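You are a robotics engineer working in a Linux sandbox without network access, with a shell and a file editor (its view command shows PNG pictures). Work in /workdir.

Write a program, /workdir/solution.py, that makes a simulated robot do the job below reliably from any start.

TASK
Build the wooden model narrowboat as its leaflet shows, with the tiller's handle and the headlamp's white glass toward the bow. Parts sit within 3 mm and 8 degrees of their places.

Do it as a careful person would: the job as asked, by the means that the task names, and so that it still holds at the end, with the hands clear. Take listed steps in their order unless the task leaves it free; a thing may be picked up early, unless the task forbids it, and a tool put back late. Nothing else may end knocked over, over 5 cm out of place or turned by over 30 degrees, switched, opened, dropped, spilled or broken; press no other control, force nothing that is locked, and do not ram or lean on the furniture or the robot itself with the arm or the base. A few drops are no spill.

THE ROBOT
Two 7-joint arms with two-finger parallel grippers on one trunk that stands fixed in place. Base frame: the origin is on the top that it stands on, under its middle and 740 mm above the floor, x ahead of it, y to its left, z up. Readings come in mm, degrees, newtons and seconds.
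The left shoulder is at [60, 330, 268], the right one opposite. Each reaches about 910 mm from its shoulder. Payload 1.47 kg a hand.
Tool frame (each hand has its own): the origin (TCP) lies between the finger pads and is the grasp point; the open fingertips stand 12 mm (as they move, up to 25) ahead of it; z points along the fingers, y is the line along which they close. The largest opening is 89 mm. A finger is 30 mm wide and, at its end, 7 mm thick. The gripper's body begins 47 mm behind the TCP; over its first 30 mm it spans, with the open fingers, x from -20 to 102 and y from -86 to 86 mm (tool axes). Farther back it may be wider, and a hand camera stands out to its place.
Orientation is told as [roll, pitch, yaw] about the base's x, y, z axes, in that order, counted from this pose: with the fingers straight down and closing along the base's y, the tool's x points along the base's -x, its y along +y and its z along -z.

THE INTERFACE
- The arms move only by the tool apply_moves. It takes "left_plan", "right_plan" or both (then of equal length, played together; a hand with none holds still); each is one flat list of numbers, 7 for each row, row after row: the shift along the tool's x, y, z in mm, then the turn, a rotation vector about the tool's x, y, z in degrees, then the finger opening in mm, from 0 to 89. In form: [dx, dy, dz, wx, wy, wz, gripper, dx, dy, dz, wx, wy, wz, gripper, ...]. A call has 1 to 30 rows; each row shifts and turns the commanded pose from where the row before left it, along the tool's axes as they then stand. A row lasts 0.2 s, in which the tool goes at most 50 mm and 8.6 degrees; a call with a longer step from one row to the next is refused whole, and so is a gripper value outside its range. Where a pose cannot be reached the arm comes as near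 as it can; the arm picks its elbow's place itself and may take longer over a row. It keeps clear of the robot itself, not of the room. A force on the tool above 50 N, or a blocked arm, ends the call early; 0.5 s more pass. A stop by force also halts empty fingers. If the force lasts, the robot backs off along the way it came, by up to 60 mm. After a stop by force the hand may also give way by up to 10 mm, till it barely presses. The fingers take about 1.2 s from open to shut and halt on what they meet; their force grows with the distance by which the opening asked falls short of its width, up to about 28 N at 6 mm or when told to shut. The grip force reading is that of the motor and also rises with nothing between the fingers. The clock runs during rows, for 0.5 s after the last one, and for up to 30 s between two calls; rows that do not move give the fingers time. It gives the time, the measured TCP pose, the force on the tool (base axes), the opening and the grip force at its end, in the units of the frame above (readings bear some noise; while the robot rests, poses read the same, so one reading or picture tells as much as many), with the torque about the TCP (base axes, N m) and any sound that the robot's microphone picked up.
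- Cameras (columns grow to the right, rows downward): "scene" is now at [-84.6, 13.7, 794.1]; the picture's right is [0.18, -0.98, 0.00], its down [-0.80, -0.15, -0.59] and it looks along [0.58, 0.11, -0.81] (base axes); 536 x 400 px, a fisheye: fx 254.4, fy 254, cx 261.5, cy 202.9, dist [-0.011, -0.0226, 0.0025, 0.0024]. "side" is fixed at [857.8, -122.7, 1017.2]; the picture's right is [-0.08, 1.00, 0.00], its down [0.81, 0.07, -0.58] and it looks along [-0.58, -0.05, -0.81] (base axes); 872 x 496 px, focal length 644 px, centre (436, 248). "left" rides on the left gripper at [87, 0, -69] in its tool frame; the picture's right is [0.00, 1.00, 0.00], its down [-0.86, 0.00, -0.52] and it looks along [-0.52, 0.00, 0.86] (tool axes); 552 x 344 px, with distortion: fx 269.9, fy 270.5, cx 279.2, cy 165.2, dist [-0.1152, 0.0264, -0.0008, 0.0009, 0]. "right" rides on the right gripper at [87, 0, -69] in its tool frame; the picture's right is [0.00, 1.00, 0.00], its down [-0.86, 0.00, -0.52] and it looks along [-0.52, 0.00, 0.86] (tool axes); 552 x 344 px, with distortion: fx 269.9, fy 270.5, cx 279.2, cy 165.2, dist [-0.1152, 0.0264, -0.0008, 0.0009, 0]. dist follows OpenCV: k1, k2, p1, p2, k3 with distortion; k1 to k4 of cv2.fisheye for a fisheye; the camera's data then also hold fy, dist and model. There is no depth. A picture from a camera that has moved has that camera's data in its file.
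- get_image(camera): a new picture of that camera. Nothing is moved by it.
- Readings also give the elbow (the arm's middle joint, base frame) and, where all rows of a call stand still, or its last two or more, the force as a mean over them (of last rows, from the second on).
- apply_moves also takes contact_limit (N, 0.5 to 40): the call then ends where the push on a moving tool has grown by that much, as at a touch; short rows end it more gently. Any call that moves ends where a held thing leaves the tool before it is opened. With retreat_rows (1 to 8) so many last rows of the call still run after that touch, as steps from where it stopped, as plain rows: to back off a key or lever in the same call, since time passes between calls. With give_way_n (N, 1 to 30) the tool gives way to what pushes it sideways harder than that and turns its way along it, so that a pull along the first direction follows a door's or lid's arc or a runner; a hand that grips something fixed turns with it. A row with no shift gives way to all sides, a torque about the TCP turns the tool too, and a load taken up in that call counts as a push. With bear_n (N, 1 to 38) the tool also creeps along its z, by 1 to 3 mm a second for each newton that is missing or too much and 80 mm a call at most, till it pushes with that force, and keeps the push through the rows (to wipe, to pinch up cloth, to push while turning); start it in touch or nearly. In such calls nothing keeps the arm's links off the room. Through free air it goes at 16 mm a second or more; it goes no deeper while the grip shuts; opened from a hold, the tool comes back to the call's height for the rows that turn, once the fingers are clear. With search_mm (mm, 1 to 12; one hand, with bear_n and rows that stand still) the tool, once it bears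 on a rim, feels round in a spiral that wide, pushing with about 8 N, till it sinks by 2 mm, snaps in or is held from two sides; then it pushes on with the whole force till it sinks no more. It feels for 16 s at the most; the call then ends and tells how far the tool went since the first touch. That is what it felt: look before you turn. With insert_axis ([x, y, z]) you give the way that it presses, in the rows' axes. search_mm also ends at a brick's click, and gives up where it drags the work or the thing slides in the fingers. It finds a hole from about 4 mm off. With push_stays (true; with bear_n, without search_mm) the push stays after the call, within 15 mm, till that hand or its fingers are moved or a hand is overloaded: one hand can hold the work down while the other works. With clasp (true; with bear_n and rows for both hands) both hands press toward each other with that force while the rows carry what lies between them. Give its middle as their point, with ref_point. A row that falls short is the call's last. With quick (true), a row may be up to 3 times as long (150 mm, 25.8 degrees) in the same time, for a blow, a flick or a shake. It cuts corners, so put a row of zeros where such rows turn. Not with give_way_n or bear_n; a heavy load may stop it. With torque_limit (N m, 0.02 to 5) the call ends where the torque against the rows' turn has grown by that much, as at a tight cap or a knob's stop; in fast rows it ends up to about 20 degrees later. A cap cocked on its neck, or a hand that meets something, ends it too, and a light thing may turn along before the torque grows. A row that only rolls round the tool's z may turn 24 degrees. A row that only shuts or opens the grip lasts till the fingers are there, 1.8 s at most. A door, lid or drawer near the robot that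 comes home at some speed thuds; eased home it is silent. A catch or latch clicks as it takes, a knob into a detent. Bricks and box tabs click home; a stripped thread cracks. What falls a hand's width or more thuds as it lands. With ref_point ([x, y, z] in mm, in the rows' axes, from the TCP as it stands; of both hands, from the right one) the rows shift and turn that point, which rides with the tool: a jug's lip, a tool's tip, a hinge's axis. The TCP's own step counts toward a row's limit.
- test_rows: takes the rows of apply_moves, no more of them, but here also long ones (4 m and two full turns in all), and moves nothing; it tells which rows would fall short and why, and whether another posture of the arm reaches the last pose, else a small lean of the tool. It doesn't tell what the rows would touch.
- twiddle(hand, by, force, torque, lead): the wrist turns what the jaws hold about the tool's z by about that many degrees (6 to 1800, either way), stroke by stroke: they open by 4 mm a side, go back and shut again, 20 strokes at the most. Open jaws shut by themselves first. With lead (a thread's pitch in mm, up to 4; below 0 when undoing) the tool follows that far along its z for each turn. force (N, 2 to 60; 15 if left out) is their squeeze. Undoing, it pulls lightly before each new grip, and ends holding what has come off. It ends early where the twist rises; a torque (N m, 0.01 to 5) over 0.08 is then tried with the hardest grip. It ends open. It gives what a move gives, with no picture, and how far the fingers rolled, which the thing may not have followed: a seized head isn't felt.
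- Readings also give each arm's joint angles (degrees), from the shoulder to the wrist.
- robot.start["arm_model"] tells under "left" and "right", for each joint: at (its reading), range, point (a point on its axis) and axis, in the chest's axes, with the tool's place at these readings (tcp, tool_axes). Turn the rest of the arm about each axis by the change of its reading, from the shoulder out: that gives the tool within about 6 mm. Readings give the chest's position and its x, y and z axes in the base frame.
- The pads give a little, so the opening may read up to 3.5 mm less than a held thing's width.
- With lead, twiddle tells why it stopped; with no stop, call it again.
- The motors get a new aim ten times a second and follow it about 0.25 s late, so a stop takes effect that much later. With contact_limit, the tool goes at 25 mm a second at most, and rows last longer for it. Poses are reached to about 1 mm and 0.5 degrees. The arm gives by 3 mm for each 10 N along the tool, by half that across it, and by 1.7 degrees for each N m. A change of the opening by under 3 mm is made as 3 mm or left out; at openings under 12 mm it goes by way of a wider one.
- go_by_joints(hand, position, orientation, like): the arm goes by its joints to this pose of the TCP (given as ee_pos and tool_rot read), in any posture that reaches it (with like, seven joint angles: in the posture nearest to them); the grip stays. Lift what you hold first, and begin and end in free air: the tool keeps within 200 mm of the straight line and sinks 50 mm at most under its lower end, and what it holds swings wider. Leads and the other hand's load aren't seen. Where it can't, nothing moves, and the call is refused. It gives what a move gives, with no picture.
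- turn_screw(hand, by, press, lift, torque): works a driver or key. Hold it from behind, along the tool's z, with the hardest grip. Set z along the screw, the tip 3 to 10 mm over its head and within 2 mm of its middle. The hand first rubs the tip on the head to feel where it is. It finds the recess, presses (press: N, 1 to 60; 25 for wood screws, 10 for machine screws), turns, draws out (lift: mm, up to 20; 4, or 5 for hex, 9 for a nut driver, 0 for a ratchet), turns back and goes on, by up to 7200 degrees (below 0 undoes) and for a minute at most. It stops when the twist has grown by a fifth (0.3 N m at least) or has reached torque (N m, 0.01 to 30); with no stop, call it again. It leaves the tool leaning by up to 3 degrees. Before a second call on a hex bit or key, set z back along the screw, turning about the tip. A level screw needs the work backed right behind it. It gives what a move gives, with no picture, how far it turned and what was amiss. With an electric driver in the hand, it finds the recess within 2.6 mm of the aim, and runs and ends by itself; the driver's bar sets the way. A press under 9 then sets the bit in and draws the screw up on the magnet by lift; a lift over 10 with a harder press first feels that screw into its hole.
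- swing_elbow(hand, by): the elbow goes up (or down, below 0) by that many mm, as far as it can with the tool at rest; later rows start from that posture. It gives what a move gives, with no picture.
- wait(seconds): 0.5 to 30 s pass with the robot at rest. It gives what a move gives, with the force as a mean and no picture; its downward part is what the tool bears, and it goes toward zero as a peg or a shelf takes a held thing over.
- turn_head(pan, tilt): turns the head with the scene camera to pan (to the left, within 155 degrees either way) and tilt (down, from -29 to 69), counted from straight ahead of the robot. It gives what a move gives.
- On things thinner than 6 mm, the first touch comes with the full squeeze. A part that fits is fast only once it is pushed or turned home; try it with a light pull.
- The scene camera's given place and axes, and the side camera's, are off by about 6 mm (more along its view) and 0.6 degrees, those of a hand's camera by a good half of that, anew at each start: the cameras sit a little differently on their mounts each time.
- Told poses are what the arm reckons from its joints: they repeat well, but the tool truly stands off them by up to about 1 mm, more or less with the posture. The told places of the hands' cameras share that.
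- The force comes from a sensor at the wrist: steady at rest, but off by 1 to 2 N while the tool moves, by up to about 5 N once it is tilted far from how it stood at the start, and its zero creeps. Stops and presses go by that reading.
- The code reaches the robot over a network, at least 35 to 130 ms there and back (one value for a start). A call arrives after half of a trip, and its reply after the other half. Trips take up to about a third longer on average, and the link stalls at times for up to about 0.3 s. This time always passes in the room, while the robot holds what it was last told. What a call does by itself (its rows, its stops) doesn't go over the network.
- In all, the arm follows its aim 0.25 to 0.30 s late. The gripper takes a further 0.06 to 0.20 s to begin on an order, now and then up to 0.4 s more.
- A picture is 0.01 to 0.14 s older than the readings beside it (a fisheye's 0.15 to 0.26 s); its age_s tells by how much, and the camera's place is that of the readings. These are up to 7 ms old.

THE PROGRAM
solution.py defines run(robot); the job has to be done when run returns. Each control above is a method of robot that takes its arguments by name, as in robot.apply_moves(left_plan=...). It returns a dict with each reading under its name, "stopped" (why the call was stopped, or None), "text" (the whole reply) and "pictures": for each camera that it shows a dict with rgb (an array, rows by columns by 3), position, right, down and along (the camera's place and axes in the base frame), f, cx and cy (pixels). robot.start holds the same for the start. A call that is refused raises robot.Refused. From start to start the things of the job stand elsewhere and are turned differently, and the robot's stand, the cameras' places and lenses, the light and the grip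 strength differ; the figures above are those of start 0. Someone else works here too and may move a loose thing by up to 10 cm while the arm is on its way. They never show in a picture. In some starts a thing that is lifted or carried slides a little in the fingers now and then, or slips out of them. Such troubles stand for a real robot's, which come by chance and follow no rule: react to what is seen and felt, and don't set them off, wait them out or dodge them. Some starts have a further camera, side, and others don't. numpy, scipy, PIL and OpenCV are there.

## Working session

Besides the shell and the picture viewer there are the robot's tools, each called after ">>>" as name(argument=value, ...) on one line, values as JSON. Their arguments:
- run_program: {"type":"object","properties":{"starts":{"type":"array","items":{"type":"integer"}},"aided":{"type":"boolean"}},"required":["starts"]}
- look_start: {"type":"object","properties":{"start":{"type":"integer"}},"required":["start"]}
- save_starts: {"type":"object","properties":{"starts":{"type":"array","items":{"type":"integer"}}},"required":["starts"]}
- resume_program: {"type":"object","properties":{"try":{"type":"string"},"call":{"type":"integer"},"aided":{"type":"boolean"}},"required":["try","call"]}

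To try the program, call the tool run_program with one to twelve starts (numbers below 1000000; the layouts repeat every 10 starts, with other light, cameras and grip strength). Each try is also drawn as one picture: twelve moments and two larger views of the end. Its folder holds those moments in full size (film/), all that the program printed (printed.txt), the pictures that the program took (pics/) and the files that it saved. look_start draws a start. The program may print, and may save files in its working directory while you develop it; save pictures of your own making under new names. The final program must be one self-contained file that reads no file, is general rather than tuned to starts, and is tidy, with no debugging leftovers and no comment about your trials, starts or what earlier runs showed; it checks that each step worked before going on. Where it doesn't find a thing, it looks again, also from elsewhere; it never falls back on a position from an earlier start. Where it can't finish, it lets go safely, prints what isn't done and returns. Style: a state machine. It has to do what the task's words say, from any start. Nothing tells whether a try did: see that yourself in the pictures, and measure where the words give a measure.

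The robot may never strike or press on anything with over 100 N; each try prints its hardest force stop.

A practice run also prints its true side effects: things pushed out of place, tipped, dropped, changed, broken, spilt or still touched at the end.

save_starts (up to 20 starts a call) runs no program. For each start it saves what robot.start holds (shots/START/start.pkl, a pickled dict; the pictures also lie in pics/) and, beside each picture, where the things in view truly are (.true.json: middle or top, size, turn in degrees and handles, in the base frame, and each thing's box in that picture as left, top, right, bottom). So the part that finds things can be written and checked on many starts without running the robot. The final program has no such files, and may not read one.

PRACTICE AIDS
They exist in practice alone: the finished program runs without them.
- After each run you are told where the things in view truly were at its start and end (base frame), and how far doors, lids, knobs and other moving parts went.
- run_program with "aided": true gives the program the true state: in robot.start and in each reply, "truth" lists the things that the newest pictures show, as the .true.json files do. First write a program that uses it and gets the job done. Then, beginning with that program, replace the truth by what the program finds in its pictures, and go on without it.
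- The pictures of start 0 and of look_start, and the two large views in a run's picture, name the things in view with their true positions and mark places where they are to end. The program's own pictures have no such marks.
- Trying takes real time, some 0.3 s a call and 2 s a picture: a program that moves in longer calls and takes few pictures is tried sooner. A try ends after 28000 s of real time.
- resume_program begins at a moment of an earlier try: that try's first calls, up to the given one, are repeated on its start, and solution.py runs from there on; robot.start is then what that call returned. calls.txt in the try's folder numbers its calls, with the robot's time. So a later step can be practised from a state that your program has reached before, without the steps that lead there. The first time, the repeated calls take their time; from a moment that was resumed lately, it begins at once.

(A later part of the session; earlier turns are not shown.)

```bash
cd /workdir && wc -l src/*.py && cat src/a_geometry.py src/b_kit.py
```

```text
  215 src/a_geometry.py
  182 src/b_kit.py
  207 src/c_vision.py
  247 src/c_vision2.py
  147 src/d_body.py
  237 src/e_motion.py
  186 src/f_bench.py
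 1421 total
"""Builds the wooden model narrowboat with two arms and their hand cameras.

Lengths are in mm, angles in degrees, poses are 4x4 matrices in the base frame.
"""
import contextlib
import functools
import itertools
from dataclasses import dataclass, field

import cv2
import numpy as np
from scipy.linalg import block_diag
from scipy.spatial import ConvexHull
from scipy.spatial.transform import Rotation

# ---------------------------------------------------------------- geometry

X, Y, Z = np.eye(3)
FINGERS_DOWN = np.diag([-1.0, 1.0, -1.0])


def unit(v):
    v = np.asarray(v, float)
    return v / (np.linalg.norm(v, axis=-1, keepdims=True) + 1e-12)


def frame(position=(0, 0, 0), rotation=None):
    pose = np.eye(4)
    pose[:3, 3] = position
    if rotation is not None:
        pose[:3, :3] = rotation
    return pose


def turn(rotvec):
    return frame(rotation=Rotation.from_rotvec(rotvec, degrees=True).as_matrix())


def flat(x, y, yaw, z=0.0):
    return frame((x, y, z)) @ turn(Z * yaw)


def inverse(pose):
    return frame(-pose[:3, :3].T @ pose[:3, 3], pose[:3, :3].T)


def carry(pose, points):
    return np.asarray(points, float) @ pose[:3, :3].T + pose[:3, 3]


def nudge(pose, step, pivot=(0, 0, 0)):
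    """The pose shifted by step[:3] and turned by step[3:] about its point `pivot` (outer axes)."""
    centre = carry(pose, pivot)
    return frame(centre + step[:3]) @ turn(step[3:]) @ frame(-centre) @ pose


def rotvec_of(pose):
    return Rotation.from_matrix(pose[:3, :3]).as_rotvec(degrees=True)


def angle_between(a, b):
    return np.degrees(np.arccos(np.clip((unit(a) * unit(b)).sum(-1), -1, 1)))


def swing(a, b):
    """The least turn that takes direction a to direction b."""
    axis = np.cross(unit(a), unit(b))
    if np.linalg.norm(axis) < 1e-9:
        axis = np.cross(a, X if abs(unit(a)[0]) < 0.9 else Y)
    return turn(unit(axis) * angle_between(a, b))


def gap_between(a, b, point=(0, 0, 0)):
    """How far two poses differ: distance of `point`, and angle."""
    return (np.linalg.norm(carry(a, point) - carry(b, point)),
            np.linalg.norm(rotvec_of(inverse(a) @ b)))


def yaw_of(pose):
    return np.degrees(np.arctan2(pose[1, 0], pose[0, 0]))


class Solid:
    """A convex body between two outlines that have equally many corners."""

    def __init__(self, low, high, paint):
        self.low, self.high, self.paint = np.array(low, float), np.array(high, float), paint
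        low, high = self.low, self.high
        self.corners = np.vstack([low, high])
        self.centre, self.least, self.most = self.corners.mean(0), self.corners.min(0), self.corners.max(0)
        self.radius = float(np.linalg.norm(self.corners - self.centre, axis=1).max())
        low2, high2 = np.roll(low, -1, 0), np.roll(high, -1, 0)
        caps = [np.cross(a, b).sum(0) for a, b in ((low, low2), (high, high2))]
        normals = unit(np.vstack([np.cross(high2 - low, high - low2), caps]))
        anchors = np.vstack([low, low[0], high[0]])
        self.normals = normals * np.sign(((anchors - self.centre) * normals).sum(1))[:, None]
        self.offsets = (self.normals * anchors).sum(1)

    def moved(self, pose):
        return Solid(carry(pose, self.low), carry(pose, self.high), self.paint)

    def clearance(self, points):
        """A lower bound of the points' distances from the body; below 0 inside it."""
        return (points @ self.normals.T - self.offsets).max(-1)

    def edges(self):
        """Each edge's two ends and two faces."""
        n = len(self.low)
        for i in range(n):
            yield self.low[i], self.low[(i + 1) % n], i, n
            yield self.high[i], self.high[(i + 1) % n], i, n + 1
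            yield self.low[i], self.high[i], i, (i - 1) % n

    def triangles(self):
        """Each triangle of the surface and its face."""
        n, low, high = len(self.low), self.low, self.high
        for i in range(n):
            j = (i + 1) % n
            yield (low[i], low[j], high[j]), i
            yield (low[i], high[j], high[i]), i
            yield (low[i], low[j], low.mean(0)), n
            yield (high[i], high[j], high.mean(0)), n + 1


def prism(outline, bottom, top, paint):
    return Solid([(x, y, bottom) for x, y in outline], [(x, y, top) for x, y in outline], paint)


def box(xs, ys, zs, paint):
    (a, b), (c, d) = xs, ys
    return prism([(a, c), (b, c), (b, d), (a, d)], *zs, paint)


def block(length, width, bottom, top, paint, x=0.0):
    return box((x - length / 2, x + length / 2), (-width / 2, width / 2), (bottom, top), paint)


def lathe(profile, paint, x=0.0, sides=20):
    """The solids of a turned piece; its profile lists (radius, height)."""
    a = np.arange(sides) * 2 * np.pi / sides
    rings = [np.c_[x + r * np.cos(a), r * np.sin(a), np.full(sides, z)] for r, z in profile]
    return [Solid(low, high, paint) for low, high in zip(rings, rings[1:]) if high[0, 2] > low[0, 2]]


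def rod(radius, bottom, top, paint, x=0.0, sides=20):
    return lathe([(radius, bottom), (radius, top)], paint, x, sides)


def mirrored(half):
    return list(half) + [(x, -y) for x, y in reversed(half)]


def moved(solids, pose):
    return [solid.moved(pose) for solid in solids]


def cast(solids, origin, rays):
    """Depth, paint (-1 for a miss) and normal of what each unit ray meets first."""
    depth = np.full(len(rays), np.inf)
    paint = np.full(len(rays), -1)
    normal = np.zeros((len(rays), 3))
    for solid in solids:
        to_centre = solid.centre - origin
        near = np.flatnonzero(to_centre @ to_centre - (rays @ to_centre) ** 2 < solid.radius ** 2)
        if not len(near):
            continue
        slope = rays[near] @ solid.normals.T
        reach = (solid.offsets - solid.normals @ origin) / np.where(slope == 0, 1e-12, slope)
        entries = np.where(slope < 0, reach, -np.inf)
        entry = entries.max(1)
        hit = (entry < np.where(slope >= 0, reach, np.inf).min(1)) & (entry > 0) & (entry < depth[near])
        depth[near[hit]], paint[near[hit]] = entry[hit], solid.paint
        normal[near[hit]] = solid.normals[entries[hit].argmax(1)]
    return depth, paint, normal


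class Shape:
    """Solids in a thing's own frame, with points spread over their edges and their surface."""

    def __init__(self, solids, step=1.5, samples=400):
        self.solids = solids
        self.corners = np.vstack([solid.corners for solid in solids])
        self.corners = self.corners[ConvexHull(self.corners).vertices]
        self.centre = (self.corners.min(0) + self.corners.max(0)) / 2
        self.radius = float(np.linalg.norm(self.corners - self.centre, axis=1).max())
        self._spread_on_edges(step)
        self._spread_on_surface(samples)

    def _spread_on_edges(self, step):
        rows = []
        for solid in self.solids:
            for a, b, one, other in solid.edges():
                length = np.linalg.norm(b - a)
                if length > 0.8:
                    count = max(1, round(length / step), min(3, round(length / 1.5)))
                    rest = np.r_[(b - a) / length, solid.normals[one], solid.normals[other]]
                    rows += [np.r_[a + (b - a) * (k + 0.5) / count, rest] for k in range(count)]
        rows = np.array(rows)
        rows = rows[self.clearance(rows[:, :3]) > -0.05]
        self.edge, self.tangent, self.face_a, self.face_b = np.hsplit(rows, 4)

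    def _spread_on_surface(self, samples):
        faces = [(corners, solid.normals[face], solid.paint)
                 for solid in self.solids for corners, face in solid.triangles()]
        corners, normals, paints = (np.array(column) for column in zip(*faces))
        areas = np.linalg.norm(np.cross(corners[:, 1] - corners[:, 0], corners[:, 2] - corners[:, 0]), axis=1) / 2
        chosen = np.searchsorted(np.cumsum(areas), (np.arange(samples) + 0.5) / samples * areas.sum())
        shares = np.random.default_rng(0).dirichlet([1, 1, 1], samples)
        points = (corners[chosen] * shares[:, :, None]).sum(1)
        bare = self.clearance(points + 0.01 * normals[chosen]) > 0
        self.skin, self.skin_normal, self.skin_paint = points[bare], normals[chosen][bare], paints[chosen][bare]
        self.skin_area = areas.sum() / samples

    def clearance(self, points):
        return np.min([solid.clearance(points) for solid in self.solids], axis=0)


# ---------------------------------------------------------------- the kit

RED, GREEN, BLUE, ORANGE, YELLOW, BRASS, BLACK, CREAM, GREY, WALNUT, PINE, WHITE, TABLE = range(13)
INK = 0.03  # thickness given to painted marks and to the mouths of holes
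DECK, CABIN_HEIGHT, ROOF_THICKNESS = 42.0, 34.0, 9.0
BOARD_HEIGHT, REST_HEIGHT = 16.0, 12.0
DECK_OUTLINE = mirrored([(-190, 12), (-183, 25), (-165, 34), (110, 34), (140, 29), (170, 17), (192, 2)])
SIDEWAYS = frame(rotation=[[0, 0, 1], [1, 0, 0], [0, 1, 0]])  # stands a drawing up, facing along x


def dowel(bottom, top, x=0.0, paint=PINE):
    return rod(2.9, bottom, top, paint, x, sides=12)


def hull_solids():
    solids = [block(420, 100, 0, 8.5, WALNUT), prism(DECK_OUTLINE, 8.5, 31, BLACK),
              prism(DECK_OUTLINE, 31, DECK, GREY), block(6.6, 24.8, DECK, DECK + INK, BLACK, 125)]
    solids += [block(6.6, 6.6, DECK, DECK + INK, BLACK, x) for x in (-172, 163)]
    for x in (-128.5, -80.5, -57.5, -29.5, -6.5, 90.5):
        solids += dowel(DECK, DECK + 9, x)
    return solids


def cabin_solids(length, paint, peg):
    solids = [block(length, 56, 0, CABIN_HEIGHT, paint)]
    for end in (-1, 1):
        solids += rod(3.4, -INK, 0, BLACK, end * (length / 2 - 11), sides=12)
    return solids + (dowel(CABIN_HEIGHT, CABIN_HEIGHT + 8) if peg else [])


def roof_solids():
    top = ROOF_THICKNESS
    solids = [block(245, 58, 0, top, CREAM)] + rod(8, top, top + 8, PINE, 27.5)
    solids += [box((-118.5, 118.5), (side * 24.5, side * 28.7), (top, top + 2), RED) for side in (-1, 1)]
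    for x in (-107.5, -85.5, -55.5, -15.5, 61, 101.5):
        solids += rod(3.2, -INK, top + INK, BLACK, x, sides=12)
    return solids


def striped(heights, paints, piece):
    return [solid for low, high, paint in zip(heights, heights[1:], itertools.cycle(paints))
            for solid in piece(low, high, paint)]


def chimney_solids():
    return dowel(-7.5, 0) + striped([0, 20, 23.3, 26.2, 29.5, 32.4, 35.7, 36.4], [BLACK, BRASS],
                                    lambda low, high, paint: rod(6.8, low, high, paint))


def can_solids():
    def belt(low, high, paint):
        return lathe([(10.5 - low / 36, low), (10.5 - high / 36, high)], paint)

    return (dowel(-7.5, 0) + striped([0, 2, 4.4, 14.6, 17, 18], [YELLOW, RED], belt)
            + lathe([(10, 18), (7.2, 21.5), (6.7, 24.4), (2, 26)], YELLOW))


def vent_solids():
    return dowel(-7.5, 0, paint=BRASS) + lathe(
        [(7, 0), (7, 5), (10, 5), (10, 11), (7.7, 13.4), (4.2, 15)], BRASS)


def ring_solids():
    angles = np.linspace(0, 2 * np.pi, 21)
    return [prism([(r * np.cos(t), r * np.sin(t)) for r, t in ((8.7, a), (16.5, a), (16.5, b), (8.7, b))],
                  0, 9, ORANGE) for a, b in zip(angles, angles[1:])]


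def tiller_solids():
    post = striped([0, 10.2, 15, 24.1, 28.9, 49.3], [RED, CREAM],
                   lambda low, high, paint: [block(12, 12, low, high, paint)])
    handle = moved(rod(2.9, 0, 27.6, CREAM, sides=12), frame((0, 0, 40.6)) @ turn(Y * 82))
    return [block(6, 6, -9, 0, PINE)] + post + handle


def lamp_solids():
    drum = lathe([(5.2, -7.8), (7.9, -4.2), (7.9, 7)], BRASS) + lathe([(6.8, 7), (3, 8.9)], WHITE)
    return [block(6, 6, -9, 0, BRASS), block(10.8, 10.8, 0, 11, BRASS)] + moved(drum, frame((0, 0, 19)) @ SIDEWAYS)


def bow_board_solids():
    def diamond(size, depth, paint):
        return prism([(size, 18), (0, 18 + size), (-size, 18), (0, 18 - size)], -depth, depth, paint)

    plate = prism([(25.7, 0), (25.7, 10), (6, 40), (-6, 40), (-25.7, 10), (-25.7, 0)], -4, 4, BLUE)
    return [block(6, 24, -9, 0, PINE)] + moved(
        [plate, diamond(13.3, 4 + INK, CREAM), diamond(6.1, 4 + 2 * INK, RED)], SIDEWAYS)


def peg_board_solids():
    top = BOARD_HEIGHT
    solids = [block(210, 140, 0, top, WALNUT)]
    for x in (-78, -26, 26, 78):
        solids += moved(rod(4, top, top + INK, BLACK, x, sides=12), frame(35 * Y))
    return solids + moved([block(8, 8, top, top + INK, BLACK, x) for x in (-26, 26)], frame(-35 * Y))


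def leaflet_solids(height=258):
    foot = [(0, -210, 4), (2, -210, 4), (2, 210, 4), (0, 210, 4)]
    return [Solid(foot, np.add(foot, (0.575 * height, 0, height)), WHITE)]


@dataclass
class Pinch:
    """Two faces by which a part can be held: the axis across them, their distance, and the patch they share."""
    axis: np.ndarray
    width: float
    least: tuple
    most: tuple
    flaw: float = 0.0


@dataclass(eq=False)
class Kind:
    """A kind of thing: its shape, the paints that give it away, and how it can lie and be held."""
    name: str
    shape: Shape
    keys: tuple
    downs: tuple = ()  # directions in its own frame that may point at the table, besides -z
    folds: int = 1  # in how many turns about its z it is the same
    pinches: tuple = ()
    perch: float = 0.0  # the height of its origin when it sits on its holder
    count: int = 1
    sought: Shape = None  # what is matched in a rough search, if not its shape

    def __post_init__(self):
        self.sought = self.sought or self.shape
        self.rests = [self.grounded(swing(down, -Z)) for down in (-Z, *self.downs)]
        self.turns = [turn(Z * 360 * k / self.folds) for k in range(self.folds)]
        self.small = self.shape.radius < 38

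    def grounded(self, pose, level=0.0):
        return frame(Z * (level - carry(pose, self.shape.corners)[:, 2].min())) @ pose


def leaning(*angles):
    return tuple(carry(turn(X * angle), -Z) for angle in angles)


def cabin(name, length, paint, peg):
    top = CABIN_HEIGHT
    pinches = (Pinch(Y, 56, (-16, 0, 4), (16, 0, top)), Pinch(Z, top, (-24, -28, top / 2), (24, 28, top / 2), 9))
    if length < 75:
        pinches += (Pinch(X, length, (0, -16, 4), (0, 16, top), 4),)
    return Kind(name, Shape(cabin_solids(length, paint, peg), 2.5), (paint,),
                (X, Y, unit((0, 0.28, 1)) if peg else Z), 2, pinches)


ROUND = 24
HULL = Kind("hull", Shape(hull_solids(), 4, 1100), (GREY,))
PEG_BOARD = Kind("peg board", Shape(peg_board_solids(), 4), (WALNUT,))
LEAFLET = Kind("leaflet", Shape(leaflet_solids(), 6), (WHITE,),
               sought=Shape(leaflet_solids(70) + [box((-24, -2), (-235, 235), (0, INK), TABLE)], 50, 600))
RED_CABIN, BLUE_CABIN = cabin("red cabin", 70, RED, True), cabin("blue cabin", 50, BLUE, False)
GREEN_CABIN = cabin("green cabin", 119, GREEN, True)
ROOF = Kind("roof", Shape(roof_solids(), 3), (CREAM,), leaning(90, 168), 1,
            (Pinch(Y, 58, (-16, 0, 0), (16, 0, ROOF_THICKNESS)),), REST_HEIGHT)
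CHIMNEY = Kind("chimney", Shape(chimney_solids()), (BLACK, BRASS), leaning(90, 180), ROUND,
               (Pinch(Y, 13.6, (0, 0, 0), (0, 0, 36)),))
CAN = Kind("water can", Shape(can_solids()), (YELLOW,), leaning(91.6, 150), ROUND,
           (Pinch(Y, 20.6, (0, 0, 0), (0, 0, 18)),))
VENT = Kind("vent", Shape(vent_solids()), (BRASS,), leaning(60, 90, 180), ROUND,
            (Pinch(Y, 20, (0, 0, 5), (0, 0, 11)),), count=2)
RING = Kind("life ring", Shape(ring_solids()), (ORANGE,), leaning(25, 50, 90), ROUND,
            (Pinch(Y, 33, (0, 0, 0), (0, 0, 9)),))
TILLER = Kind("tiller", Shape(tiller_solids()), (RED,), (Y, -Y, -X), 1,
              (Pinch(X, 12, (0, -6, 0), (0, 6, 49)), Pinch(Y, 12, (-6, 0, 0), (6, 0, 49))))
LAMP = Kind("headlamp", Shape(lamp_solids()), (BRASS,), tuple(unit(np.array([X, -X, Y, -Y]) - 0.18 * Z)), 1,
            (Pinch(Y, 15.8, (-4.2, 0, 17), (7, 0, 21)), Pinch(X, 16.7, (0, -2.5, 16.5), (0, 2.5, 21.5), 3)))
BOW_BOARD = Kind("bow board", Shape(bow_board_solids()), (BLUE,), (X,), 2,
                 (Pinch(Y, 51.4, (-4, 0, 0), (4, 0, 10)), Pinch(X, 8, (0, -12, 0), (0, 12, 30), 4)), BOARD_HEIGHT)
FIXTURES = (HULL, PEG_BOARD, LEAFLET)

ROOF_LEVEL = DECK + CABIN_HEIGHT
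ROOF_TOP = ROOF_LEVEL + ROOF_THICKNESS
# The leaflet's order, and each part's seat: along the hull toward the bow, and above the table.
STEPS = ((RED_CABIN, -104.5, DECK), (BLUE_CABIN, -43.5, DECK), (GREEN_CABIN, 42, DECK), (ROOF, -19, ROOF_LEVEL),
         (CHIMNEY, -126.5, ROOF_TOP), (CAN, -74.5, ROOF_TOP), (RING, 8.5, ROOF_TOP), (VENT, -34.5, ROOF_TOP),
         (VENT, 82.5, ROOF_TOP), (TILLER, -172, DECK), (LAMP, 163, DECK), (BOW_BOARD, 125, DECK))
PARTS = tuple(dict.fromkeys(kind for kind, _, _ in STEPS))
```

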